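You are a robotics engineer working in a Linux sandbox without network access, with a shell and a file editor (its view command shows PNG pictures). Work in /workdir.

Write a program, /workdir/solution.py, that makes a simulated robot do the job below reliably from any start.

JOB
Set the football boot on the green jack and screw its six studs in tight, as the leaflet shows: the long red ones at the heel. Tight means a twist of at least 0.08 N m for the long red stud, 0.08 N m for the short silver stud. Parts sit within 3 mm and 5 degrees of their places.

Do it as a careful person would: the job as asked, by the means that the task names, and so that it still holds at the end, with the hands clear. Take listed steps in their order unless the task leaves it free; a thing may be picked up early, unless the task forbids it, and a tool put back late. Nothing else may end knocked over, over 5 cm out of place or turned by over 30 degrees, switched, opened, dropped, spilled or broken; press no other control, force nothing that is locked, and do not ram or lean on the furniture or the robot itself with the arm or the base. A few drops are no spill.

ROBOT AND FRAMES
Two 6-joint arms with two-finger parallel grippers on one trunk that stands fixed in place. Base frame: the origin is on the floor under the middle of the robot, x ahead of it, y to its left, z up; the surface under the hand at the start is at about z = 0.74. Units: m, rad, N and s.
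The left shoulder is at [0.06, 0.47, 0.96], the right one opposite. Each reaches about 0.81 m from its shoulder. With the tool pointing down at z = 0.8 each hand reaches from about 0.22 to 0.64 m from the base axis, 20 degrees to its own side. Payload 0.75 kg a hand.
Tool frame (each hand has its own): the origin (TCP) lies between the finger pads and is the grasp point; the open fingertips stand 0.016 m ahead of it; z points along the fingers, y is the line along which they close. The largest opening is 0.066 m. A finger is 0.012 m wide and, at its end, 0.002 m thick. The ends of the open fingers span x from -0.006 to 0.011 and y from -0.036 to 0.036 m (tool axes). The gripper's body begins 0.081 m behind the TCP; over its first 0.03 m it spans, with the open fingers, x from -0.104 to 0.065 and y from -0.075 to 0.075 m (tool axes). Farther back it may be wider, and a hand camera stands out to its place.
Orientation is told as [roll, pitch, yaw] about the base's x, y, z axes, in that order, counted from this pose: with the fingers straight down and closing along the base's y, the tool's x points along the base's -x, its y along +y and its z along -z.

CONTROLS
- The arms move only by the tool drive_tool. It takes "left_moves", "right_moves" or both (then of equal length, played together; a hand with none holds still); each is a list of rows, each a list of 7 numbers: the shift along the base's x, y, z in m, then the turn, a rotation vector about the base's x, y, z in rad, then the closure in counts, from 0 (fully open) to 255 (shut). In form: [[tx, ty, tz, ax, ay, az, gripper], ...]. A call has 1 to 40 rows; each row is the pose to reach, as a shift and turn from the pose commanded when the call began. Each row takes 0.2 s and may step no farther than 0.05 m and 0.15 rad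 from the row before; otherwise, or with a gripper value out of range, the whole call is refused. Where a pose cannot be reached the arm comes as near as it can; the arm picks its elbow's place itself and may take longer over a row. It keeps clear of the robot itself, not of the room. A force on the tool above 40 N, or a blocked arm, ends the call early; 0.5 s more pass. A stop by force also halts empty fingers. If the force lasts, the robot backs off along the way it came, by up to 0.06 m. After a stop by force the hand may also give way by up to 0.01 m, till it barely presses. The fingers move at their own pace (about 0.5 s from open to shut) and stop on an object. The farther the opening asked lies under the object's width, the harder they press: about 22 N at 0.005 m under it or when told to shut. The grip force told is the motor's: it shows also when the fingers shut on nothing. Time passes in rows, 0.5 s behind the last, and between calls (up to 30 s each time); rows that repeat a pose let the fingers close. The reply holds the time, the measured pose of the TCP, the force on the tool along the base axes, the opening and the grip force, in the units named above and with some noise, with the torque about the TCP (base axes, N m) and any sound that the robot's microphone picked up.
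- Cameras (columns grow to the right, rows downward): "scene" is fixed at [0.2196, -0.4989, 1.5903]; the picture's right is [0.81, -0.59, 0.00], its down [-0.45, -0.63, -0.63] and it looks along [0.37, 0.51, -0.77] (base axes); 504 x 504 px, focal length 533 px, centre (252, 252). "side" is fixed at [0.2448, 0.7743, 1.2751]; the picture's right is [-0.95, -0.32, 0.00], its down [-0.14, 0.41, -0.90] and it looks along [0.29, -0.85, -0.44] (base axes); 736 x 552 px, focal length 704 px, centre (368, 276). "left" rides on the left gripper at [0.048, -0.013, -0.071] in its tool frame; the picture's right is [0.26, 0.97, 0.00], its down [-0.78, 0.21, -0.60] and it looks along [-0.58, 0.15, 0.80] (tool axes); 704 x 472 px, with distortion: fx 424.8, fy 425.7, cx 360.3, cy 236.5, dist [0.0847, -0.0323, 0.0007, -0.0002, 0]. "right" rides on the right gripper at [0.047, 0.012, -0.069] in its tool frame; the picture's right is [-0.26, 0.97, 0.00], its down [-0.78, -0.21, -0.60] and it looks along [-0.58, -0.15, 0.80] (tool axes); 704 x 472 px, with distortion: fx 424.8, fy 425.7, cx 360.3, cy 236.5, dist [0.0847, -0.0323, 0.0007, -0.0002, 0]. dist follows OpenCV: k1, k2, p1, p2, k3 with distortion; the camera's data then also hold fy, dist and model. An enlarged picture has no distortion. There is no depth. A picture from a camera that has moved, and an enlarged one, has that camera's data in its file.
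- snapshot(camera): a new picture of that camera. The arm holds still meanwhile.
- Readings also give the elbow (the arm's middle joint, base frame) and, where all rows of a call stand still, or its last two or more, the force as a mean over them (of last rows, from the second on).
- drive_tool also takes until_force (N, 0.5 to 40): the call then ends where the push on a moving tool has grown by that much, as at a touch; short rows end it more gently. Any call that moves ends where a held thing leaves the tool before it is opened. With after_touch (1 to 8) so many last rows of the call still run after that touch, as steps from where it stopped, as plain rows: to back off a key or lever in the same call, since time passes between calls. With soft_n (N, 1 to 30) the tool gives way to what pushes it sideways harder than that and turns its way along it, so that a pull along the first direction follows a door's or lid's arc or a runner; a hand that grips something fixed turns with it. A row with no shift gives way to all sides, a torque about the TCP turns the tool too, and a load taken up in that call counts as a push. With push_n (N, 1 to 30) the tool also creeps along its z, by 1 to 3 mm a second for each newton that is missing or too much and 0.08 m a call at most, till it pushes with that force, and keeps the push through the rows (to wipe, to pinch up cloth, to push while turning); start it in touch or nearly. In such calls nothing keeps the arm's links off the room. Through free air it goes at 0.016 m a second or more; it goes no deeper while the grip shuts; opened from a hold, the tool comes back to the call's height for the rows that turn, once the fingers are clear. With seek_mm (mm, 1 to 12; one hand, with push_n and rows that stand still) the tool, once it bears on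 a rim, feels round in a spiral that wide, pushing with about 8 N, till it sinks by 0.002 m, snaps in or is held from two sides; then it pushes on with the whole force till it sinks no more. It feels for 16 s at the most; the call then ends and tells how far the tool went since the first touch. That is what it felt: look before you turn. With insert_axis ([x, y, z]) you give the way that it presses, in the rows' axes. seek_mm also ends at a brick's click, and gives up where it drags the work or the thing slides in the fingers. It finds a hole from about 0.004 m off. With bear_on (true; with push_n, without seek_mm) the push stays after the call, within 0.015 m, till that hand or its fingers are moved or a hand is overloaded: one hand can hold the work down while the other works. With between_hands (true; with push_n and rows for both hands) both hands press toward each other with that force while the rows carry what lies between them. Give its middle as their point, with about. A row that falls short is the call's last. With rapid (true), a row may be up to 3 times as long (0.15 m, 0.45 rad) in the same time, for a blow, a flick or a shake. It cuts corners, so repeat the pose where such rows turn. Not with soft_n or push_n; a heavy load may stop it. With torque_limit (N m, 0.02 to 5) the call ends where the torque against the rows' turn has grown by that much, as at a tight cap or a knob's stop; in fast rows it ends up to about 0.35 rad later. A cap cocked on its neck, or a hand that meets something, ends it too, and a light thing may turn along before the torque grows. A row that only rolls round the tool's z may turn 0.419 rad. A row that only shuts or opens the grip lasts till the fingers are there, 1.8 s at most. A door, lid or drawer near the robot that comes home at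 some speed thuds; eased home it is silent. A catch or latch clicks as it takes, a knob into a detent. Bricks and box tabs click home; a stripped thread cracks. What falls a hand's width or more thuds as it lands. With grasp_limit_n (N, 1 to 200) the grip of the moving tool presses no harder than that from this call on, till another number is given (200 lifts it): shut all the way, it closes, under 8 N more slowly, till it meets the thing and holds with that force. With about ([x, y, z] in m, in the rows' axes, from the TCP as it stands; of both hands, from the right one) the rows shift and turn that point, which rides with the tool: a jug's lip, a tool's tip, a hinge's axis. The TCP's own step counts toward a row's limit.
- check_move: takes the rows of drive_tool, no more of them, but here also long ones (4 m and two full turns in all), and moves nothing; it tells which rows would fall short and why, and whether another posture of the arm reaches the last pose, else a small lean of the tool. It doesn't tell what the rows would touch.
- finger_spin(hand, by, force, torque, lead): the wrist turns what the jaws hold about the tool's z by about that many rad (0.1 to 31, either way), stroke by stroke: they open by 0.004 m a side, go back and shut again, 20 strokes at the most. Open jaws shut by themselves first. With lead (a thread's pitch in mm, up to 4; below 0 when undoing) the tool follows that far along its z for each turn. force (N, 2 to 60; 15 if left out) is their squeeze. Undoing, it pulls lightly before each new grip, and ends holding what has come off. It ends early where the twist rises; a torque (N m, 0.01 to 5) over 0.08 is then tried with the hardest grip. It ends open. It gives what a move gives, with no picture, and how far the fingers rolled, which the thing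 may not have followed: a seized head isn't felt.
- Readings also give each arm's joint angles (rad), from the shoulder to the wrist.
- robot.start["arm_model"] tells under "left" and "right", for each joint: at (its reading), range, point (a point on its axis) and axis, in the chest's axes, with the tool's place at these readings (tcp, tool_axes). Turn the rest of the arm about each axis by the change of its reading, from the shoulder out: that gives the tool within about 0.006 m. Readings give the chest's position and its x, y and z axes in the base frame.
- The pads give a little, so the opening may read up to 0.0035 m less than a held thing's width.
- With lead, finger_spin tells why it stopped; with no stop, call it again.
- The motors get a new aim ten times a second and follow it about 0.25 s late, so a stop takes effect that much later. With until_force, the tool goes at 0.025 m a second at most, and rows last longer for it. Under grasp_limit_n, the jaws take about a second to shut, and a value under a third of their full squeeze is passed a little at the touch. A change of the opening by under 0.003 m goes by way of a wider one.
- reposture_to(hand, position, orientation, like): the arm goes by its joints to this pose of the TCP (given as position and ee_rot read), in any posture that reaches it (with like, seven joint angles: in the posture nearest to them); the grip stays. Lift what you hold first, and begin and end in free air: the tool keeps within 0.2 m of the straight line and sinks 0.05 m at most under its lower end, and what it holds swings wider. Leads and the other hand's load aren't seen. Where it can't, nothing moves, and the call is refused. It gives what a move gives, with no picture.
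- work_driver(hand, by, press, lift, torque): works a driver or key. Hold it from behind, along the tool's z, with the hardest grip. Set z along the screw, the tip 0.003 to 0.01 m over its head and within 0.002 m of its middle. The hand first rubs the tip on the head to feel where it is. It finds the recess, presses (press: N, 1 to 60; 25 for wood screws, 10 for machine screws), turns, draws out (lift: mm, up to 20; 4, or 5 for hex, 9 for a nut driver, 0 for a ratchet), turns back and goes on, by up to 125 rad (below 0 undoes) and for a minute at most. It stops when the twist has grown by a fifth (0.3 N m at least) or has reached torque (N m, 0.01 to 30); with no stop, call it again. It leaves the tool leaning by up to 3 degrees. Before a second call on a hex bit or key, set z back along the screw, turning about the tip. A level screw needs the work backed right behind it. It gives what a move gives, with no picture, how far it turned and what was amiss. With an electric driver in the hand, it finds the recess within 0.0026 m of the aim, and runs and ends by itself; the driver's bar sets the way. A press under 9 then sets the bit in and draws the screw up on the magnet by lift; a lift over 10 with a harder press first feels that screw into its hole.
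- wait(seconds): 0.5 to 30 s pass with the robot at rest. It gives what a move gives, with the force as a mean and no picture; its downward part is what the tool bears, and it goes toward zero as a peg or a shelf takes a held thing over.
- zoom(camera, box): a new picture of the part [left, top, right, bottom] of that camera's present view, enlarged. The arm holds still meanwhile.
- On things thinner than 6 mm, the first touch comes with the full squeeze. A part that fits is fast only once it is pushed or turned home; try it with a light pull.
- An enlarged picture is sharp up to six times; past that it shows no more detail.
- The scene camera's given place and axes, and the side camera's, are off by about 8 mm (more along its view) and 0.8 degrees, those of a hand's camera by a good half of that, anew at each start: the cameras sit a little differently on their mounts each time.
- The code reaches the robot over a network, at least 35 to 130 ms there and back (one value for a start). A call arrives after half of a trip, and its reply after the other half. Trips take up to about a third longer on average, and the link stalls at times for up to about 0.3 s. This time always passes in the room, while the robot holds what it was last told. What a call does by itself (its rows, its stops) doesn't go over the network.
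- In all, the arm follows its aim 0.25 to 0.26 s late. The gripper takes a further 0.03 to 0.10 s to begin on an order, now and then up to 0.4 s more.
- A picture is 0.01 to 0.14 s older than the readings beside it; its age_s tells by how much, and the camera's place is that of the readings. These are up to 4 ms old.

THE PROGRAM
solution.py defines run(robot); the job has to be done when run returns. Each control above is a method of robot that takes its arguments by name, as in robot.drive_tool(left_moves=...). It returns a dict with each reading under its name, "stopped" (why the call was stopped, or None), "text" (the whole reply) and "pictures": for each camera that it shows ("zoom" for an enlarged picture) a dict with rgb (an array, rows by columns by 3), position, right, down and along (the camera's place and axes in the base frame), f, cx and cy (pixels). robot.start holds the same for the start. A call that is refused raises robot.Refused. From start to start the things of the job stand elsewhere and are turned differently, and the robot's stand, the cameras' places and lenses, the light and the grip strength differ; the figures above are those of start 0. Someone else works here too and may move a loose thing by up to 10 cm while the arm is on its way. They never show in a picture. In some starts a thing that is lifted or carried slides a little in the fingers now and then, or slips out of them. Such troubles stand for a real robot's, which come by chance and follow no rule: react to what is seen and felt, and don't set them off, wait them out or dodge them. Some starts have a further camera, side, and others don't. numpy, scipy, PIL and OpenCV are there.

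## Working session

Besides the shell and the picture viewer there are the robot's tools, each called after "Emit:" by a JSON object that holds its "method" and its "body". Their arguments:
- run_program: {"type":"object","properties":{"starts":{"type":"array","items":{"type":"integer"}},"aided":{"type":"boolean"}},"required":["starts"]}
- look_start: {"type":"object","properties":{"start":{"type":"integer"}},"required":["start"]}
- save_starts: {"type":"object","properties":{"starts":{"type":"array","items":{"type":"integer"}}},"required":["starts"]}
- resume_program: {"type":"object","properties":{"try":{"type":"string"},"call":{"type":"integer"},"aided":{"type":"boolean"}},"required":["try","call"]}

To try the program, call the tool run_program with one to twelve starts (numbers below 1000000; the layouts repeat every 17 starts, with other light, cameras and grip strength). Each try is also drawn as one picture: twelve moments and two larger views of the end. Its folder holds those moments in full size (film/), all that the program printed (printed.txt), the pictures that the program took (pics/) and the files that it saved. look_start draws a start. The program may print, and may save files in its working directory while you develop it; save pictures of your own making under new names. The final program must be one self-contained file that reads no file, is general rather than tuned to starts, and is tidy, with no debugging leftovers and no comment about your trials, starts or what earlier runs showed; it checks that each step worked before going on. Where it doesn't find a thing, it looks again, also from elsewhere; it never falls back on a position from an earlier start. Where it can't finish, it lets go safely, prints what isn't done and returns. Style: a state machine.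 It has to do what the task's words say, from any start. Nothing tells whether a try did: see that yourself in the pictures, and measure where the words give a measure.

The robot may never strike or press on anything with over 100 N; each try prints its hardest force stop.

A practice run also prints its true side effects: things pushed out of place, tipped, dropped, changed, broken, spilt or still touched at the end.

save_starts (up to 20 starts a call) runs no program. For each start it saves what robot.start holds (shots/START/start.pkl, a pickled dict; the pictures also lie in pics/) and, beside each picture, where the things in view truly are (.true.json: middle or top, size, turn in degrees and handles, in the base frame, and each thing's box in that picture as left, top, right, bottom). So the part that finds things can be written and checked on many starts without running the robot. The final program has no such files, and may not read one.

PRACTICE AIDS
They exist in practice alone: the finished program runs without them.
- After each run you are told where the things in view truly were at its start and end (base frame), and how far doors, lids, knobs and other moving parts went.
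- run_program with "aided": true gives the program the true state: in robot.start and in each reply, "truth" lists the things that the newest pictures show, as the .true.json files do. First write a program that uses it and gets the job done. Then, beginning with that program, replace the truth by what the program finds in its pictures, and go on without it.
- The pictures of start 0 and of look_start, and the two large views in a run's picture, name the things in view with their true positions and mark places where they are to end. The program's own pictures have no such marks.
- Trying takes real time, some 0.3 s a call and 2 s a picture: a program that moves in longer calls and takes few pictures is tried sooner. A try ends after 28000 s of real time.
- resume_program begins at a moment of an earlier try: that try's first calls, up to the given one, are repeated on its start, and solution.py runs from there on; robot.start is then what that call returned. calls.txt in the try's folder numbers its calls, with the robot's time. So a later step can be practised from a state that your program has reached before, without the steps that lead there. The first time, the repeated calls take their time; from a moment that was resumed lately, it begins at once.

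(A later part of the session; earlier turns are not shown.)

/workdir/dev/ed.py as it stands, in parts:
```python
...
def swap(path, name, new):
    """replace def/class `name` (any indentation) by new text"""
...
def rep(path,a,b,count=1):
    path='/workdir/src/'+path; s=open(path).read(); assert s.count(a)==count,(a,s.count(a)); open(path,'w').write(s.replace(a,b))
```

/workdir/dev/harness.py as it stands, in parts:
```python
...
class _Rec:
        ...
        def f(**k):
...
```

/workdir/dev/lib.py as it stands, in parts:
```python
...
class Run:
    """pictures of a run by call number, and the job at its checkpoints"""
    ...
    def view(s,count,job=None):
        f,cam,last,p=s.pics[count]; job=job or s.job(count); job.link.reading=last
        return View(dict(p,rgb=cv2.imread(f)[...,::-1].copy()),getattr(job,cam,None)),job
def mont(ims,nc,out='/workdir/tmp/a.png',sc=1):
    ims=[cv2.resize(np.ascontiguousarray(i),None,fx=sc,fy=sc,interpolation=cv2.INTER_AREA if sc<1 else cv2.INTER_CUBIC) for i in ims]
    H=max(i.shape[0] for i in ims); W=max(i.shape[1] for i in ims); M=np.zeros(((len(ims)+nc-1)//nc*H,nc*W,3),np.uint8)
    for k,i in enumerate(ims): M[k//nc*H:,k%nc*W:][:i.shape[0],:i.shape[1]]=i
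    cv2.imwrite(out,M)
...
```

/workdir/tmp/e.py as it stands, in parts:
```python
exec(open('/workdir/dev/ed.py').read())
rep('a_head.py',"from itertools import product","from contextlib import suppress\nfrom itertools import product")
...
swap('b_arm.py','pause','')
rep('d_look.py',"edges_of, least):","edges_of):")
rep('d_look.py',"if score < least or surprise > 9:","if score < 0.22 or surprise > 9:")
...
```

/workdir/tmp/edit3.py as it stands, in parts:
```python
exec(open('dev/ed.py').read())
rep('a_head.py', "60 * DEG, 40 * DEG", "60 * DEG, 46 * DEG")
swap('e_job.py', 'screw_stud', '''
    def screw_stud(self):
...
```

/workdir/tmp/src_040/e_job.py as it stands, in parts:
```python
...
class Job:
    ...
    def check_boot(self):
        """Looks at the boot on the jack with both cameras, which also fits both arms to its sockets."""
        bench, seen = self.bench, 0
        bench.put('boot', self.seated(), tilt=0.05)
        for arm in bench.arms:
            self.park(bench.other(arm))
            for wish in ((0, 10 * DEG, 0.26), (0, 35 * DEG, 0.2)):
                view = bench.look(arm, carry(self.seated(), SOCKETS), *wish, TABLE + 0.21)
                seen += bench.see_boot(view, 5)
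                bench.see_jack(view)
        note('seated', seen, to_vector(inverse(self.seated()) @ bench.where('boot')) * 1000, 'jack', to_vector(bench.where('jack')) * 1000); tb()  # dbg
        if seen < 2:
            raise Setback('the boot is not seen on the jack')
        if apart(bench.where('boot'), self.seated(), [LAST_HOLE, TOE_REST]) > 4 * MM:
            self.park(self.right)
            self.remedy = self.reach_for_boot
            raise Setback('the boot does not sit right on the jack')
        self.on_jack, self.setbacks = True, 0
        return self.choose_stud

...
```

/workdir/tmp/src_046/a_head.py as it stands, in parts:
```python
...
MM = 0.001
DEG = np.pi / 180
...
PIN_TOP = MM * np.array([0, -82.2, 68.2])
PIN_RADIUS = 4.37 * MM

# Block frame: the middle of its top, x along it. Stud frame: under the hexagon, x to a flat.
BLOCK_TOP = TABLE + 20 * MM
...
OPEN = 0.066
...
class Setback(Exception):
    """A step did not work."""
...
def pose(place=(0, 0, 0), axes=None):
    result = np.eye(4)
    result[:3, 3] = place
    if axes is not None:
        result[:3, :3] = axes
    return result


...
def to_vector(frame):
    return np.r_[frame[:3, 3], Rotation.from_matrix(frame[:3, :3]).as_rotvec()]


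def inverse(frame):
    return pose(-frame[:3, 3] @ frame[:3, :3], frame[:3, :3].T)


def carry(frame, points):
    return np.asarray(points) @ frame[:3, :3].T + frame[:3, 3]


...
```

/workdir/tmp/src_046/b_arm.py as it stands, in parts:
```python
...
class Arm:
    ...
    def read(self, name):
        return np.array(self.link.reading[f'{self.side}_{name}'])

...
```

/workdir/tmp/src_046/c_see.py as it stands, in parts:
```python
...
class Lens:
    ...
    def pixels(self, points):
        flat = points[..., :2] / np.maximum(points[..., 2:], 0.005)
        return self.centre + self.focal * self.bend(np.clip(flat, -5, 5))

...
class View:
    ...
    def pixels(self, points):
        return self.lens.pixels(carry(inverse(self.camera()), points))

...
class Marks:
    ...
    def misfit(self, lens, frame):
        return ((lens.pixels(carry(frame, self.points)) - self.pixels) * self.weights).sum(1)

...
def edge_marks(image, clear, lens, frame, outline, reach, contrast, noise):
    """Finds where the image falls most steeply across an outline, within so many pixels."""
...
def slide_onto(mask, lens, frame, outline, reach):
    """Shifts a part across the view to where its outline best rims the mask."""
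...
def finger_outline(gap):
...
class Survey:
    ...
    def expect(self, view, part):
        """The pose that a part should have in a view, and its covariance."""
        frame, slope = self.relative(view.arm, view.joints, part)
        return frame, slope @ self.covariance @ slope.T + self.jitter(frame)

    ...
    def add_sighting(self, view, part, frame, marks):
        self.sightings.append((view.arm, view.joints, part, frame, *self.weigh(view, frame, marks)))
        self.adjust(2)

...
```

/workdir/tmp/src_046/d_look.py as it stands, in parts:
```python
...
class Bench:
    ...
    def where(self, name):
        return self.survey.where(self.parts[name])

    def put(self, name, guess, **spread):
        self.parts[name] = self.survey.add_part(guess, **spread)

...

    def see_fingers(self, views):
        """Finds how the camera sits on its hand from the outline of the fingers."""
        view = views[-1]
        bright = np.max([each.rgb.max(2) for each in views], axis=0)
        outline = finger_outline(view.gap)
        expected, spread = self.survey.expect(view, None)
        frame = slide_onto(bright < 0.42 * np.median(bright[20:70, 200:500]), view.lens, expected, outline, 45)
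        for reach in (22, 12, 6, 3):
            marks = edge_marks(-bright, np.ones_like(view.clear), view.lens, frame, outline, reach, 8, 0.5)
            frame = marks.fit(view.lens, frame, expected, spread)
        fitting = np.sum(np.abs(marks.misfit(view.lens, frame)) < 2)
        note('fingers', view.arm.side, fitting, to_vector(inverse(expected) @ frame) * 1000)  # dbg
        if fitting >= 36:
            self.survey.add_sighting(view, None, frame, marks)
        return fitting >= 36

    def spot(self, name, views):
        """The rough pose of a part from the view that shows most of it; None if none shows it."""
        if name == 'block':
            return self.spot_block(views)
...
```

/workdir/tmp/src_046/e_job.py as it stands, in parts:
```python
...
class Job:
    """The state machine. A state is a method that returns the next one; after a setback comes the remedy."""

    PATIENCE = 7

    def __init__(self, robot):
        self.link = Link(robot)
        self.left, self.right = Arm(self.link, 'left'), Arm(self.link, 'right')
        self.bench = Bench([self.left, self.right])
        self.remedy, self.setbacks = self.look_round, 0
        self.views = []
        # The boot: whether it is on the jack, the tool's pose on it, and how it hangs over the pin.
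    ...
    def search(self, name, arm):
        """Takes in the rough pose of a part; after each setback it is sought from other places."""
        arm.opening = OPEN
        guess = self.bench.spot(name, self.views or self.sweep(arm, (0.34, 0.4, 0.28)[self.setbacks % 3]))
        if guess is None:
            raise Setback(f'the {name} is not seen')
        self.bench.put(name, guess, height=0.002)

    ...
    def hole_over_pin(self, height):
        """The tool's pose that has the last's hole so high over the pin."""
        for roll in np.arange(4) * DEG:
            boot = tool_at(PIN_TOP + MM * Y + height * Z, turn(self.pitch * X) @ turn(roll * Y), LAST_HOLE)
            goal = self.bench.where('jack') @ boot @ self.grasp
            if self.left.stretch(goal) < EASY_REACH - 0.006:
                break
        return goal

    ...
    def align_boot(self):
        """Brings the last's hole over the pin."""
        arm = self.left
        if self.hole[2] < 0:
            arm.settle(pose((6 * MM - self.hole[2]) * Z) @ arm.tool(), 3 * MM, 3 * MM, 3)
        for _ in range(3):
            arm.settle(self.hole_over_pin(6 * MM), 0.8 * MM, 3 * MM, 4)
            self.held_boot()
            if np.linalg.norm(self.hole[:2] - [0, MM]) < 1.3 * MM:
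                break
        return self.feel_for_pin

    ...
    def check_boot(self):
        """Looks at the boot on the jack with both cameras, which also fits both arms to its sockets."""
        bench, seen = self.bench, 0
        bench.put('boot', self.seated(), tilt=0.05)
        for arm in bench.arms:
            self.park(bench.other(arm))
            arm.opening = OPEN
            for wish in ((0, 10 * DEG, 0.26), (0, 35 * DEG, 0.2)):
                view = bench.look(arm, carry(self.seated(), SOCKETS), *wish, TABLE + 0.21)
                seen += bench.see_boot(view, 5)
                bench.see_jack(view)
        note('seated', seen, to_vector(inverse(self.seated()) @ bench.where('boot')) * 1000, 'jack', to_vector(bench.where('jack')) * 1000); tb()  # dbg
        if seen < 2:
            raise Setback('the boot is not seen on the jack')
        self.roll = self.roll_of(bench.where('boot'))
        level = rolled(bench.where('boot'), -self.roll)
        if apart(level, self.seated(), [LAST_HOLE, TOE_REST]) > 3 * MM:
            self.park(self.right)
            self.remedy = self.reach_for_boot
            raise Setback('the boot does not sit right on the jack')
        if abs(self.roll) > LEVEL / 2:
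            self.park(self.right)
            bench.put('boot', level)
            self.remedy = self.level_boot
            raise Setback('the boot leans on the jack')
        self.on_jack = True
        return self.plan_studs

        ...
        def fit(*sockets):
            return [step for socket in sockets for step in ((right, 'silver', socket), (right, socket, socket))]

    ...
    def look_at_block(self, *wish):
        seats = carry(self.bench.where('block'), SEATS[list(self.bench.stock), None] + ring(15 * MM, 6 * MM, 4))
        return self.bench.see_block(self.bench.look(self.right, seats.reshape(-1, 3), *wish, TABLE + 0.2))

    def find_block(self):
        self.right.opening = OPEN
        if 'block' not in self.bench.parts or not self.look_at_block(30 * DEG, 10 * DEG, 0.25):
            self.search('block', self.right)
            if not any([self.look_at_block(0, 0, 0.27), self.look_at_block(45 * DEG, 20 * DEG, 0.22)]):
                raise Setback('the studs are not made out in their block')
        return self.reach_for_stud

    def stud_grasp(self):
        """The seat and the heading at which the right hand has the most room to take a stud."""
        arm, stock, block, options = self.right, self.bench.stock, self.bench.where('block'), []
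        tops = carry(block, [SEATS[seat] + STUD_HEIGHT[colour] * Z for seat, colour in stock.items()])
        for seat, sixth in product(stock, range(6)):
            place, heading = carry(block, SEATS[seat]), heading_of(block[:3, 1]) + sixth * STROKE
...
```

```bash
cd /workdir && grep -h "fingers " runs/04*/notes.txt | sed -E 's/ +/ /g' | awk '{print $4,$5}' | sort -k2 -n | head -12; grep -n "fingers" runs/046_start40/notes.txt | cut -c1-200; cat dev/harness.py; cat build.py; cat dev/ed.py; sed -n 478,505p runs/046_start50/notes.txt | sed -E 's/ +/ /g' | cut -c1-180
```

```text
right 22
left 48
left 48
left 48
left 48
left 48
left 48
left 48
left 48
left 48
left 48
left 48
2:8 11s fingers left 48 [ 6.72 -2.1  -6.31  3.56  2.07  2.15]
3:14 20s fingers right 22 [ -1.05   7.53  11.8  -22.77 -10.55  35.42]
4:14 20s SETBACK the right camera does not show its fingers
8:22 31s fingers left 48 [ 0.01 -0.    0.01  0.01  0.1  -0.05]
9:28 40s fingers right 48 [ 5.5   2.94 -7.86 -2.93  0.64  4.26]


# ================= development harness
import pickle, io, base64, zlib, traceback, time as _time
np.set_printoptions(precision=2, suppress=True, linewidth=220)
class _Rec:
    def __init__(s, robot, count=0):
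        s.r = robot; s.count = count; s.Refused = robot.Refused; s.start = robot.start
        s.log = [('start', {}, s.strip(robot.start))]; s.truth = {}; s.t = 0; s.take(robot.start)
    def take(s, r):
        if r.get('truth'): s.truth = r['truth']
        if 'time' in r: s.t = r['time']
    def strip(s, r):
        r = dict(r); r['pictures'] = {c: {k: v for k, v in p.items() if k != 'rgb'} for c, p in r.get('pictures', {}).items()}; return r
    def __getattr__(s, n):
        def f(**k):
            s.count += 1
            try: r = getattr(s.r, n)(**k)
            except s.Refused as e:
                s.log.append((n, k, {'refused': str(e), 'pictures': {}})); raise
            s.log.append((n, k, dict(s.strip(r), count=s.count))); s.take(r)
            if r.get('stopped'): note('STOPPED', r['stopped'])
            for key in r:
                if 'sound' in key or 'hear' in key: note('SOUND', key, r[key])
            return r
        return f
_R = None; _notes = []; _cps = []
def note(*a):
    _notes.append(('%d %.0fs ' % (_R.count, _R.t) if _R else '') + ' '.join(('%.4g' % x if isinstance(x, float) else str(x)) for x in a))
def truth(name): return [t for t in _R.truth if name in t['name']]
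def peek(cam, place=None, size=0.08):
    if cam not in _CAMS: return
    if place is None: return _R.snapshot(camera=cam)
    p = _CAMS[cam]; d = np.array(place) - p['position']; z = d @ p['along']
    u, v, h = p['cx'] + p['f'] * (d @ p['right']) / z, p['cy'] + p['f'] * (d @ p['down']) / z, p['f'] * size / z
    try: return _R.zoom(camera=cam, box=[int(max(u - h, 0)), int(max(v - h, 0)), int(min(u + h, 2 * p['cx'])), int(min(v + h, 2 * p['cy']))])
    except _R.Refused: pass
def draw(name, view, marks, frame):
    im = cv2.resize(view.rgb.astype(np.uint8)[..., ::-1], None, fx=2, fy=2)
    for a, b in zip(marks.pixels, view.lens.pixels(carry(frame, marks.points))):
        cv2.circle(im, tuple((2 * a).astype(int).tolist()), 2, (0, 0, 255), -1); cv2.circle(im, tuple((2 * b).astype(int).tolist()), 1, (0, 255, 255), -1)
    cv2.imwrite('dbg_%04d_%s.jpg' % (_R.count, name), im)
class _P(pickle.Pickler):
    def persistent_id(s, o):
        if isinstance(o, _Rec): return 'robot'
        if isinstance(o, type) and globals().get(o.__name__) is o and o.__module__ == Job.__module__: return 'class ' + o.__name__
        if isinstance(o, View): return 'none'
        if isinstance(o, np.ndarray) and o.dtype == np.uint8 and o.size > 100000: return 'none'
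class _U(pickle.Unpickler):
    def persistent_load(s, i): return _R if i == 'robot' else None if i == 'none' else globals()[i[6:]]
class _Stop(BaseException): pass
def checkpoint(job, state):
    b = io.BytesIO(); _P(b).dump((job, _CAMS)); _cps.append((_R.count, state.__name__, zlib.compress(b.getvalue())))
    note('=====', state.__name__)
    if _STOP and len(_cps) > 1 and sum(c[1] == _STOP.split(':')[0] for c in _cps[1:]) >= int((_STOP + ':1').split(':')[1]): raise _Stop()
_plain_run = run
def run(robot):
    global _R, _CAMS
    _R = _Rec(robot, _RESUME[0] if _RESUME else 0)
    try:
        if _RESUME:
            job, _CAMS = _U(io.BytesIO(zlib.decompress(base64.b64decode(_RESUME[2])))).load()
            if 'left_position' in robot.start: job.link.reading = robot.start
            if 'patch' in globals(): patch(job)
            if 'experiment' in globals(): checkpoint(job, job.run); experiment(job)
            else: job.run(getattr(job, _RESUME[1]))
        else:
            _CAMS = {c: p for c, p in _R.log[0][2]['pictures'].items() if c in ('scene', 'side')}
            _plain_run(_R)
    except _Stop: pass
    except Exception:
        note(traceback.format_exc()); print(traceback.format_exc()[-150:])
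    finally:
        open('notes.txt', 'w').write('\n'.join(_notes) + '\n')
        pickle.dump(_R.log, open('log.pkl', 'wb')); pickle.dump(_cps, open('cps.pkl', 'wb'))
def st(a, tag): note(tag, 'tip', carry(a.tool(), TIP) * 1000, 'F', a.read('ft_force'), 'M', a.read('moment'), 'gap', float(a.read('finger_gap')), float(a.read('grasp_force')), 'cmd-q', (a.joints(a.commanded) - a.joints()) * 1000)
def tb(): note([(t['name'][-5:], *t['centre'], t['yaw'], t['tilt']) for t in _R.truth if 'boot' in t['name'] or 'board' in t['name']])
def zoom(r,point,size):
    c=carry(inverse(r.tool()@r.mount()),point); v=r.lens.pixels(c); size=size*425/c[2]
    try: return _R.zoom(camera=r.side,box=[max(0,int(v[0]-size*1.2)),max(0,int(v[1]-size)),min(704,int(v[0]+size*1.2)),min(472,int(v[1]+size))])
    except _R.Refused: pass
def ts(): note([(t['name'][6], *t['centre'], t['yaw'], t['tilt']) for t in _R.truth if t['name'].endswith('stud') and abs(t['foot_top_z'][0]-0.755)>0.0012])

def overlay(C,socket,P):
    ims=[]
    for c in C:
        im=c.view.rgb.astype(np.uint8)[...,::-1].copy()
        for e,F,col in ((socket_edges,socket,(0,0,255)),(stud_edges,P,(0,255,0))):
            if F is not None:
                for q in c.pixels(carry(F,e(carry(inverse(F),c.camera[:3,3])))).mean(1): cv2.circle(im,tuple(q.astype(int).tolist()),1,col,-1)
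        cv2.imwrite('ov_%04d_%s.jpg'%(_R.count,c.view.arm.side),im[::-1,::-1][:,100:600])
"""build.py [final] [from=RUN:CALL[:STATE]] [stop=STATE[:N]] [exp=FILE]"""
import sys, glob, pickle, base64, re
opt = dict((a + '=').split('=')[:2] for a in sys.argv[1:])
src = ''.join(open(f).read().rstrip('\n') + '\n\n\n' for f in sorted(glob.glob('/workdir/src/*.py'))).rstrip('\n') + '\n'
if 'final' in opt:
    src = ''.join(l for l in src.splitlines(True) if not l.rstrip().endswith('# dbg'))
else:
    src += open('/workdir/dev/harness.py').read()
    resume = None
    if 'from' in opt:
        run, call, state = (opt['from'] + ':').split(':')[:3]
        cps = pickle.load(open(f'/workdir/runs/{run}/cps.pkl', 'rb'))
        c = [c for c in cps if c[0] == int(call)]
        c = ([x for x in c if x[1] == state] or c)[0]
        G = {'__name__': 'lib'}; exec(open('/workdir/dev/lib.py').read(), G); c = (c[0], c[1], G['refresh'](c[2]))
        resume = (c[0], state or c[1], base64.b64encode(c[2]).decode()); print('resume', run, resume[:2])
    src += f'_RESUME = {resume!r}\n_STOP = {opt.get("stop")!r}\n'
    if 'exp' in opt: src += open(opt['exp']).read()
compile(src, 'solution.py', 'exec')
open('/workdir/solution.py', 'w').write(src)
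import re
def swap(path, name, new):
    """replace def/class `name` (any indentation) by new text"""
    path='/workdir/src/'+path
    s=open(path).read(); ms=list(re.finditer(r'^( *)(def|class) '+name+r'\b',s,re.M)); assert len(ms)==1,(name,len(ms)); m=ms[0]; ind=len(m.group(1))
    lines=s[m.start():].splitlines(True); n=1; last=1
    while n<len(lines) and (not lines[n].strip() or len(lines[n])-len(lines[n].lstrip())>ind):
        n+=1
        if lines[n-1].strip(): last=n
    if new.strip(): open(path,'w').write(s[:m.start()]+new.strip('\n')+'\n'+''.join(lines[last:]))
    else: open(path,'w').write(s[:m.start()]+''.join(lines[n:]))
def rep(path,a,b,count=1):
    path='/workdir/src/'+path; s=open(path).read(); assert s.count(a)==count,(a,s.count(a)); open(path,'w').write(s.replace(a,b))
815 1873s ===== inspect_boot
817 1878s roll 0.0 score 0.38 [ 9 12 16 19 19 24 32 37 33 26 21 21 19 16 11]
818 1883s ===== begin_step
818 1883s face right red 1 heading 49 lean 48 stroke 60
818 1883s ===== find_block
820 1886s sight block right 4 surprise 6.8 misfit 0.17 [ -0.45 -2.93 0.03 0.03 0.01 -11.97]
820 1886s ===== reach_for_stud
820 1886s grasp [1.92 4. 1.48]
823 1894s detail block right score 0.41 surprise 9.0 [ 2.97 -1.77]
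823 1894s SETBACK the stud is no longer where it was
823 1894s [(' boot', 0.559, -0.02, 0.844, 180.0, 0), ('board', 0.499, 0.255, 0.787, 146.0, 0)]
823 1894s [('s', 0.536, -0.047, 0.902, -170.0, 0), ('s', 0.582, -0.097, 0.902, -174.0, 0), ('s', 0.534, -0.097, 0.902, -173.0, 0), ('s', 0.586, -0.047, 0.902, -171.0, 0)]
823 1894s ===== recover_stud
826 1906s ===== inspect_boot
828 1911s roll 0.0 score 0.35 [10 11 12 15 13 16 27 34 30 21 17 18 17 16 13]
829 1916s ===== begin_step
829 1916s face right red 1 heading 49 lean 48 stroke 60
829 1916s ===== find_block
831 1919s sight block right 4 surprise 4.7 misfit 0.11 [-0.94 -2.09 0.02 0.04 0.04 -6.56]
831 1919s ===== reach_for_stud
831 1919s grasp [1.92 4. 1.48]
834 1926s detail block right score 0.42 surprise 9.4 [ 2.99 -2.02]
834 1926s SETBACK the stud is no longer where it was
834 1926s [(' boot', 0.559, -0.02, 0.844, 180.0, 0), ('board', 0.499, 0.255, 0.787, 146.0, 0)]
834 1926s [('s', 0.536, -0.047, 0.902, -170.0, 0), ('s', 0.582, -0.097, 0.902, -174.0, 0), ('s', 0.534, -0.097, 0.902, -173.0, 0), ('s', 0.586, -0.047, 0.902, -171.0, 0)]
834 1926s ===== recover_stud
837 1939s ===== inspect_boot
839 1943s roll 0.0 score 0.34 [11 12 13 14 14 20 29 34 30 24 19 20 17 17 14]
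```

```bash
cd /workdir && cat dev/show.py | head -30; python dev/show.py 046_start40 3 0.5 9-28 cam=right
```

```text
"""show.py RUN ncols scale [from-to | counts...] [cam=NAME]: montage of a run's pictures by call number -> tmp/a.png"""
exec(open('/workdir/dev/lib.py').read())
R=Run(sys.argv[1]); sel=[]; cam=[a[4:] for a in sys.argv[4:] if a.startswith('cam=')]; sc=float(sys.argv[3])
for a in [a for a in sys.argv[4:] if '=' not in a] or ['0-99999']:
    lo,hi=(a+'-'+a).split('-')[:2]; sel+=[c for c in R.pics if int(lo)<=c<=int(hi) and (not cam or R.pics[c][1] in cam)]
def fit(i): k=sc*472/i.shape[0]; return cv2.resize(i,None,fx=k,fy=k,interpolation=cv2.INTER_AREA)
mont([label(fit(cv2.imread(R.pics[c][0])),f'{c} {R.pics[c][1]}',0.5) for c in sel],int(sys.argv[2])); print(sel)
[10, 12, 14, 24, 26, 28]
```

View /workdir/tmp/a.png

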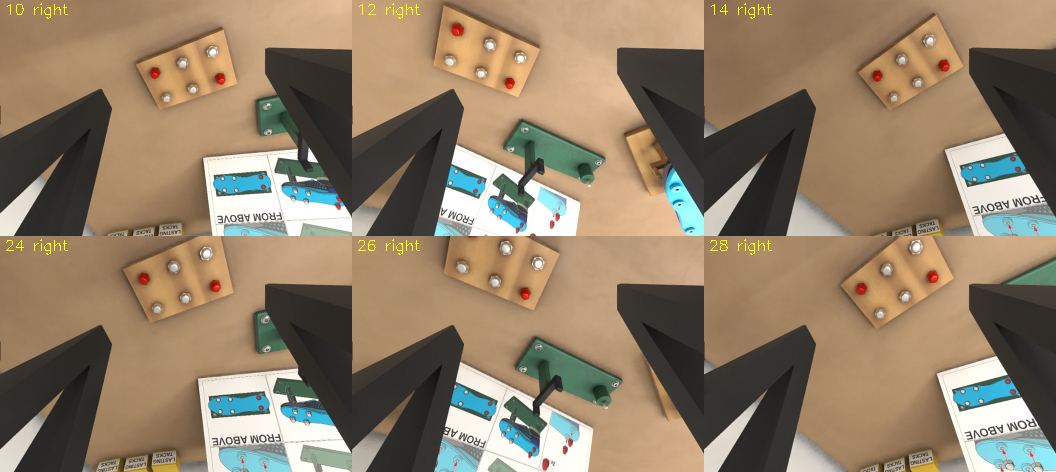

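```bash
cd /workdir && cat dev/lib.py; cat > tmp/ed1.py <<'EOF'
exec(open('/workdir/dev/ed.py').read())
rep('d_look.py',"""        bright = np.max([each.rgb.max(2) for each in views], axis=0)
""","""        bright = np.max([each.rgb.max(2) for each in views], axis=0)
        table = np.median(bright[20:70, 200:500])
        dark = np.maximum(table - bright, 0)
""")
rep('d_look.py',"slide_onto(bright < 0.42 * np.median(bright[20:70, 200:500]), view.lens","slide_onto(dark > 0.58 * table, view.lens")
rep('d_look.py',"edge_marks(-bright,","edge_marks(dark,")
rep('e_job.py',"PATIENCE = 7","PATIENCE = 10")
rep('e_job.py',"        self.on_jack = True\n","        self.on_jack, self.setbacks = True, 0\n")
rep('a_head.py',"PIN_RADIUS = 4.37 * MM\n","PIN_RADIUS = 4.37 * MM\nPIN_AIM = MM * np.array([0.2, 1.6, 0])\n")
rep('e_job.py',"PIN_TOP + MM * Y + height","PIN_TOP + PIN_AIM + height")
rep('e_job.py',"np.linalg.norm(self.hole[:2] - [0, MM])","np.linalg.norm((self.hole - PIN_AIM)[:2])")
swap('e_job.py','find_block','''
    def find_block(self):
        """Looks for the block where it was last, then farther round; drawing a stud may have shifted it."""
        bench, self.right.opening = self.bench, OPEN
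        if 'block' in bench.parts:
            bench.put('block', bench.where('block'), height=0.001)
            if self.look_at_block(30 * DEG, 10 * DEG, 0.25):
                return self.reach_for_stud
        self.search('block', self.right)
        if not any([self.look_at_block(0, 0, 0.27), self.look_at_block(45 * DEG, 20 * DEG, 0.22)]):
            raise Setback('the studs are not made out in their block')
        return self.reach_for_stud
''')
EOF
python tmp/ed1.py
```

```text
import glob,json,pickle,sys,os,time
for _f in sorted(glob.glob('/workdir/src/*.py')): exec(compile(open(_f).read(),_f,'exec'))
np.set_printoptions(precision=2,suppress=True,linewidth=200)
def load(f):
    p=json.load(open(f[:-4]+'.json'))
    p={k:(np.array(v) if isinstance(v,list) else v) for k,v in p.items()}
    p['rgb']=cv2.imread(f)[...,::-1].copy(); return p
class FakeRobot:
    class Refused(Exception): pass
    def __init__(s,start): s.start=start
import io,zlib
def note(*a): print(*a)
def draw(*a): pass
overlay=ts=tb=st=draw
def checkpoint(*a): pass
def peek(*a,**k): pass
class _U(pickle.Unpickler):
    def persistent_load(s,i): return None if i in('robot','none') else globals()[i[6:]]
class Run:
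    """pictures of a run by call number, and the job at its checkpoints"""
    def __init__(s,name):
        s.d='/workdir/runs/'+name; s.log=pickle.load(open(s.d+'/log.pkl','rb')); s.cps=pickle.load(open(s.d+'/cps.pkl','rb'))
        files=sorted([f for f in glob.glob(s.d+'/pics/*.png')],key=lambda f:int(os.path.basename(f).split('_')[0]))
        s.pics={}; last=s.log[0][2]; items=[]
        for n,k,r in s.log[1:]:
            if 'left_position' in r: last=r
            for c in r['pictures']: items.append((r['count'],c,k.get('camera'),last,r))
        for f,(count,c,cam,last,r) in zip(files[-len(items):],items): s.pics[count]=(f,cam,last,r['pictures'][c])
    def job(s,count=10**9,after=False):
        c=[c for c in s.cps if c[0]>=count][:1] if after else [c for c in s.cps if c[0]<=count]
        return _U(io.BytesIO(zlib.decompress((c or s.cps)[-1][2]))).load()[0]
    def view(s,count,job=None):
        f,cam,last,p=s.pics[count]; job=job or s.job(count); job.link.reading=last
        return View(dict(p,rgb=cv2.imread(f)[...,::-1].copy()),getattr(job,cam,None)),job
def mont(ims,nc,out='/workdir/tmp/a.png',sc=1):
    ims=[cv2.resize(np.ascontiguousarray(i),None,fx=sc,fy=sc,interpolation=cv2.INTER_AREA if sc<1 else cv2.INTER_CUBIC) for i in ims]
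    H=max(i.shape[0] for i in ims); W=max(i.shape[1] for i in ims); M=np.zeros(((len(ims)+nc-1)//nc*H,nc*W,3),np.uint8)
    for k,i in enumerate(ims): M[k//nc*H:,k%nc*W:][:i.shape[0],:i.shape[1]]=i
    cv2.imwrite(out,M)
def label(im,t,sc=0.6): im=np.ascontiguousarray(im); cv2.putText(im,str(t),(4,int(28*sc)),0,sc,(0,255,255),1+(sc>0.7)); return im
def gravity(arm,joints):
    frame, points, axes = arm.chain(joints)
    weights = ((2, 11.8, (points[1] + points[2]) / 2), (3, 9.8, (points[2] + points[4]) / 2), (4, 3.9, points[4]), (6, 9.8, carry(frame, [-0.008, 0, -0.11])))
    torque = np.zeros(6)
    for count, weight, centre in weights: torque[:count] -= weight * np.cross(axes[:count], centre - points[:count])[:, 2]
    return torque
def moves(R):
    """(count, arm, q before, commanded joint path, q after, reply) for every drive_tool"""
    job=R.job(0,True); job.link.reading=R.log[0][2]; out=[]
    for n,k,r in R.log[1:]:
        if 'refused' in r: continue
        if n=='reposture_to': getattr(job,k['hand']).commanded=pose(k['position'],leaning(k['orientation'][2],0))
        if n=='snapshot' and k['camera'] in('left','right'):
            a=getattr(job,k['camera']); p=r['pictures'][a.side]; T=pose(p['position'],np.array([p['right'],p['down'],p['along']]).T)@inverse(from_vector(MOUNTS[a.side]))
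            a.reading_offset=(a.reading_offset+T[:3,3]-a.read('position'))/2
        if n=='drive_tool':
            for a in (job.left,job.right):
                if a.side+'_moves' in k:
                    q0=a.joints(); C=[pose(a.commanded[:3,3]+w[:3],turn(w[3:6])@a.commanded[:3,:3]) for w in k[a.side+'_moves']]
                    qc=[q0]
                    for c in [a.commanded]+C:
                        x=a.unchain(c,qc[-1]); qc.append(qc[-1] if x is None else x)
                    job.link.reading=r; a.commanded=a.read_pose() if r['stopped'] else C[-1]
                    out.append((r['count'],a,q0,np.array(qc[1:]),a.joints(),r))
        if 'left_position' in r: job.link.reading=r
    return out
def refresh(blob):
    job,cams=_U(io.BytesIO(zlib.decompress(blob))).load(); new=Job(FakeRobot(pickle.load(open('/workdir/shots/0/start.pkl','rb'))))
    job.link.robot=new.link.robot
    for a,b in ((job,new),(job.left,new.left),(job.right,new.right),(job.bench,new.bench),(job.bench.survey,new.bench.survey),(job.link,new.link)):
        for k,v in b.__dict__.items(): a.__dict__.setdefault(k,v)
    class P(pickle.Pickler):
        def persistent_id(s,o):
            if isinstance(o,FakeRobot): return 'robot'
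            if isinstance(o,type) and globals().get(o.__name__) is o and o.__module__==Job.__module__: return 'class '+o.__name__
    b=io.BytesIO(); P(b).dump((job,cams)); return zlib.compress(b.getvalue())
def truth_of(s):
    T={}
    for f in glob.glob(f'/workdir/shots/{s%17}/**/*.true.json',recursive=True):
        for v in json.load(open(f)).values():
            if isinstance(v,list) and v and isinstance(v[0],dict):
                for t in v: T[t['name']]=t
    return T
```

```bash
cd /workdir && cat > tmp/fing2.py <<'EOF'
exec(open('/workdir/dev/lib.py').read())
out=[]
def note(*a): out.append(a)
for d in sorted(glob.glob('/workdir/runs/04[046]_*')):
    R=Run(os.path.basename(d)); res=[]
    for cs in ((4,6,8),(10,12,14)):
        job=R.job(0); 
        views=[R.view(c,job)[0] for c in cs]
        job.bench.see_fingers(views); res.append((out[-1][2], out[-1][3][:3].round(1).tolist()))
    print(os.path.basename(d),res)
EOF
python tmp/fing2.py
```

```text
040_start11 [(np.int64(47), [-1.7, 1.8, 1.1]), (np.int64(48), [4.9, 1.1, -1.6])]
040_start14 [(np.int64(48), [-0.8, -2.5, 3.3]), (np.int64(48), [4.0, -0.9, -8.0])]
040_start18 [(np.int64(48), [2.0, 4.5, 1.1]), (np.int64(48), [-8.3, -4.5, 2.5])]
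040_start2 [(np.int64(48), [4.9, 3.6, -10.8]), (np.int64(48), [-0.2, 1.9, 5.6])]
040_start21 [(np.int64(48), [2.7, 3.0, -0.0]), (np.int64(48), [-1.9, 0.9, -5.4])]
040_start7 [(np.int64(48), [-3.0, 1.7, 3.1]), (np.int64(48), [-6.6, 2.4, 3.7])]
044_start22 [(np.int64(48), [2.2, -4.6, -3.9]), (np.int64(48), [0.4, -5.4, -3.7])]
044_start35 [(np.int64(48), [4.5, -0.7, -6.7]), (np.int64(48), [1.9, -2.8, -4.1])]
044_start37 [(np.int64(48), [0.6, -1.4, 2.5]), (np.int64(48), [1.8, 3.5, 4.1])]
044_start40 [(np.int64(48), [6.8, -2.1, -6.6]), (np.int64(48), [5.5, 2.9, -7.9])]
044_start42 [(np.int64(48), [-3.6, 4.7, -0.5]), (np.int64(48), [-6.9, -0.4, 2.2])]
044_start43 [(np.int64(48), [-3.4, 3.0, 0.5]), (np.int64(48), [2.7, 5.0, -1.7])]
044_start44 [(np.int64(48), [1.3, -0.5, -5.0]), (np.int64(48), [-1.1, 5.6, 3.7])]
044_start46 [(np.int64(48), [-0.6, -1.7, 0.5]), (np.int64(48), [2.6, 0.8, -7.7])]
044_start47 [(np.int64(48), [0.1, 1.7, 1.4]), (np.int64(48), [-2.7, 1.1, 9.8])]
044_start5 [(np.int64(48), [6.6, -2.4, -4.3]), (np.int64(48), [-1.6, 5.5, 5.7])]
046_start34 [(np.int64(48), [-1.0, -0.2, 6.9]), (np.int64(48), [-6.4, -3.2, 4.8])]
046_start37 [(np.int64(48), [0.6, -1.4, 2.5]), (np.int64(48), [1.8, 3.5, 4.1])]
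046_start39 [(np.int64(48), [-1.7, -1.6, 4.8]), (np.int64(48), [-3.0, 2.8, -3.1])]
046_start40 [(np.int64(48), [6.8, -2.1, -6.6]), (np.int64(21), [-1.7, 8.0, 13.5])]
046_start43 [(np.int64(48), [-3.4, 3.0, 0.5]), (np.int64(48), [2.7, 5.0, -1.7])]
046_start45 [(np.int64(48), [-3.4, 3.2, -3.4]), (np.int64(48), [-4.0, -4.0, 6.7])]
046_start48 [(np.int64(48), [2.1, -5.0, -1.6]), (np.int64(48), [-0.2, 2.2, -3.5])]
046_start49 [(np.int64(48), [-0.8, -3.5, 2.0]), (np.int64(48), [2.2, -1.6, -2.0])]
046_start5 [(np.int64(48), [6.6, -2.4, -4.3]), (np.int64(48), [-1.6, 5.5, 5.7])]
046_start50 [(np.int64(48), [-0.0, 2.3, 3.0]), (np.int64(48), [-0.2, -0.5, 3.5])]
046_start53 [(np.int64(48), [4.1, 1.1, -8.5]), (np.int64(48), [9.2, -0.6, -3.2])]
046_start55 [(np.int64(48), [-2.7, 0.5, 1.3]), (np.int64(48), [-2.8, -0.2, 5.8])]
```

```bash
cd /workdir && cat > tmp/fing3.py <<'EOF'
exec(open('/workdir/dev/lib.py').read())
R=Run('046_start40'); job=R.job(0); views=[R.view(c,job)[0] for c in (10,12,14)]
view=views[-1]
bright = np.max([each.rgb.max(2) for each in views], axis=0); table=np.median(bright[20:70, 200:500]); dark=np.maximum(table-bright,0)
outline=finger_outline(view.gap); expected,spread=job.bench.survey.expect(view,None)
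frame=slide_onto(dark>0.58*table,view.lens,expected,outline,45); ims=[]
for reach in (22,12,6,3):
    marks=edge_marks(dark,np.ones_like(view.clear),view.lens,frame,outline,reach,8,0.5)
    im=cv2.cvtColor((table-dark).astype(np.uint8),cv2.COLOR_GRAY2BGR)
    for p in view.lens.pixels(carry(frame,outline[0])): cv2.circle(im,tuple(p.astype(int).tolist()),2,(0,255,255),-1)
    for p in marks.pixels: cv2.circle(im,tuple(p.astype(int).tolist()),2,(0,0,255),-1)
    frame=marks.fit(view.lens,frame,expected,spread); ims.append(im)
mont(ims[:2],2,sc=0.8)
EOF
python tmp/fing3.py
```

```text
(no output)
```

View /workdir/tmp/a.png

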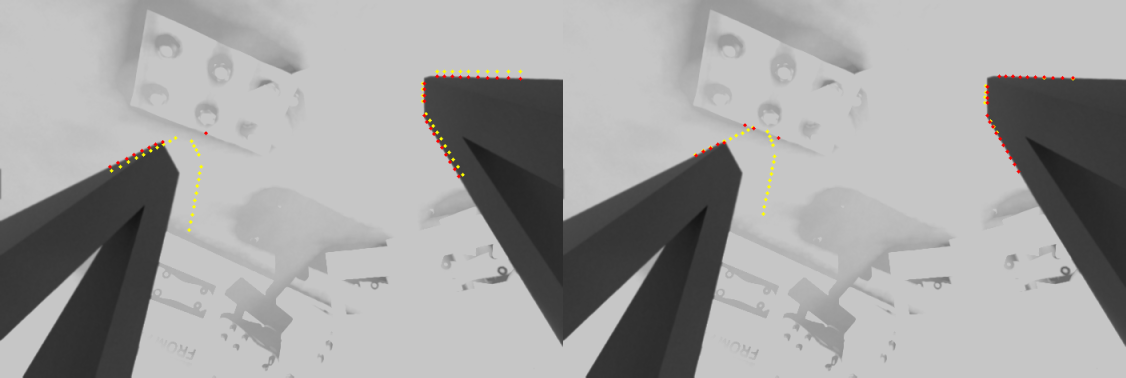

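```bash
cd /workdir && cat > tmp/ed1.py <<'EOF'
exec(open('/workdir/dev/ed.py').read())
swap('d_look.py','see_fingers','''
    def see_fingers(self, views):
        """Finds how the camera sits on its hand from the outline of the fingers."""
        view, fits = views[-1], []
        bright = np.max([each.rgb.max(2) for each in views], axis=0)
        dark, outline = bright < 0.42 * np.median(bright[20:70, 200:500]), finger_outline(view.gap)
        expected, spread = self.survey.expect(view, None)
        for depth in (0, -8, 8, -16, 16):
            frame = slide_onto(dark, view.lens, pose(depth * MM * Z) @ expected, outline, 60)
            for reach in (22, 12, 6, 3):
                marks = edge_marks(-bright, np.ones_like(dark), view.lens, frame, outline, reach, 8, 0.5)
                frame = marks.fit(view.lens, frame, expected, spread)
            fits.append((np.sum(np.abs(marks.misfit(view.lens, frame)) < 2), frame, marks))
        fitting, frame, marks = max(fits, key=lambda fit: fit[0])
        note('fingers', view.arm.side, [int(f[0]) for f in fits], to_vector(inverse(expected) @ frame) * 1000)  # dbg
        if fitting >= 36:
            self.survey.add_sighting(view, None, frame, marks)
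        return fitting >= 36
''')
EOF
python tmp/ed1.py; python tmp/fing2.py | cut -c1-130
```

```text
040_start11 [([48, 48, 48, 48, 48], [-1.8, 1.9, 1.5]), ([48, 48, 48, 48, 48], [4.9, 1.0, -1.5])]
040_start14 [([48, 48, 48, 48, 27], [-0.9, -2.5, 3.6]), ([48, 48, 22, 48, 22], [4.0, -0.9, -8.0])]
040_start18 [([48, 48, 48, 48, 48], [2.0, 4.5, 1.2]), ([48, 34, 48, 48, 48], [-8.3, -4.5, 2.6])]
040_start2 [([48, 48, 48, 48, 35], [4.9, 3.7, -10.6]), ([48, 31, 48, 33, 48], [-0.2, 1.9, 5.7])]
040_start21 [([48, 48, 48, 48, 48], [2.7, 3.0, 0.1]), ([48, 48, 34, 34, 48], [-1.9, 0.8, -5.3])]
040_start7 [([48, 48, 48, 32, 48], [-3.0, 1.6, 3.2]), ([48, 48, 48, 24, 48], [-6.6, 2.4, 3.8])]
044_start22 [([48, 48, 48, 48, 22], [2.2, -4.6, -3.8]), ([48, 48, 48, 48, 48], [0.4, -5.5, -3.7])]
044_start35 [([48, 48, 48, 48, 20], [4.5, -0.7, -6.6]), ([48, 48, 48, 28, 25], [1.9, -2.8, -4.1])]
044_start37 [([48, 48, 48, 48, 48], [0.6, -1.5, 2.6]), ([48, 48, 48, 48, 48], [1.8, 3.5, 4.1])]
044_start40 [([48, 48, 48, 48, 20], [6.7, -2.1, -6.3]), ([48, 48, 48, 48, 48], [5.5, 2.9, -7.9])]
044_start42 [([48, 48, 48, 48, 48], [-3.7, 4.8, -0.2]), ([48, 48, 48, 48, 48], [-6.9, -0.4, 2.2])]
044_start43 [([48, 48, 48, 48, 48], [-3.5, 3.0, 0.7]), ([48, 48, 48, 27, 48], [2.7, 5.0, -1.6])]
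044_start44 [([48, 48, 48, 48, 48], [1.3, -0.4, -4.8]), ([48, 48, 48, 48, 48], [-1.1, 5.6, 3.8])]
044_start46 [([48, 48, 48, 48, 31], [-0.7, -1.7, 0.8]), ([48, 48, 48, 48, 48], [2.6, 0.8, -7.6])]
044_start47 [([48, 48, 48, 48, 48], [0.1, 1.7, 1.5]), ([48, 34, 48, 20, 48], [-2.7, 1.1, 10.0])]
044_start5 [([48, 48, 48, 31, 48], [6.6, -2.5, -4.3]), ([48, 48, 48, 48, 48], [-1.7, 5.5, 5.8])]
046_start34 [([48, 48, 48, 33, 48], [-1.0, -0.2, 6.9]), ([48, 48, 48, 48, 48], [-6.4, -3.2, 4.9])]
046_start37 [([48, 48, 48, 48, 48], [0.6, -1.5, 2.6]), ([48, 48, 48, 48, 48], [1.8, 3.5, 4.1])]
046_start39 [([48, 48, 48, 34, 48], [-1.7, -1.6, 4.8]), ([48, 48, 48, 34, 31], [-3.0, 2.8, -3.1])]
046_start40 [([48, 48, 48, 48, 20], [6.7, -2.1, -6.3]), ([22, 48, 48, 48, 48], [5.5, 2.9, -7.9])]
046_start43 [([48, 48, 48, 48, 48], [-3.5, 3.0, 0.7]), ([48, 48, 48, 28, 48], [2.7, 5.0, -1.6])]
046_start45 [([48, 48, 48, 48, 23], [-3.4, 3.2, -3.2]), ([48, 48, 48, 33, 48], [-4.0, -4.0, 6.8])]
046_start48 [([48, 48, 33, 48, 48], [2.0, -5.1, -1.3]), ([48, 48, 48, 48, 28], [-0.2, 2.1, -3.4])]
046_start49 [([48, 48, 48, 48, 48], [-0.8, -3.4, 2.0]), ([48, 48, 48, 27, 48], [2.2, -1.7, -2.0])]
046_start5 [([48, 48, 48, 31, 48], [6.6, -2.5, -4.2]), ([48, 48, 48, 48, 48], [-1.7, 5.5, 5.8])]
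046_start50 [([48, 48, 48, 29, 48], [-0.1, 2.4, 3.2]), ([48, 48, 48, 32, 48], [-0.2, -0.6, 3.6])]
046_start53 [([48, 48, 48, 48, 48], [4.0, 1.1, -8.4]), ([48, 48, 27, 35, 48], [9.2, -0.6, -3.1])]
046_start55 [([48, 48, 48, 48, 33], [-2.7, 0.5, 1.3]), ([48, 30, 48, 19, 48], [-2.8, -0.2, 5.9])]
```

```bash
cd /workdir && python build.py
```

```text
(no output)
```

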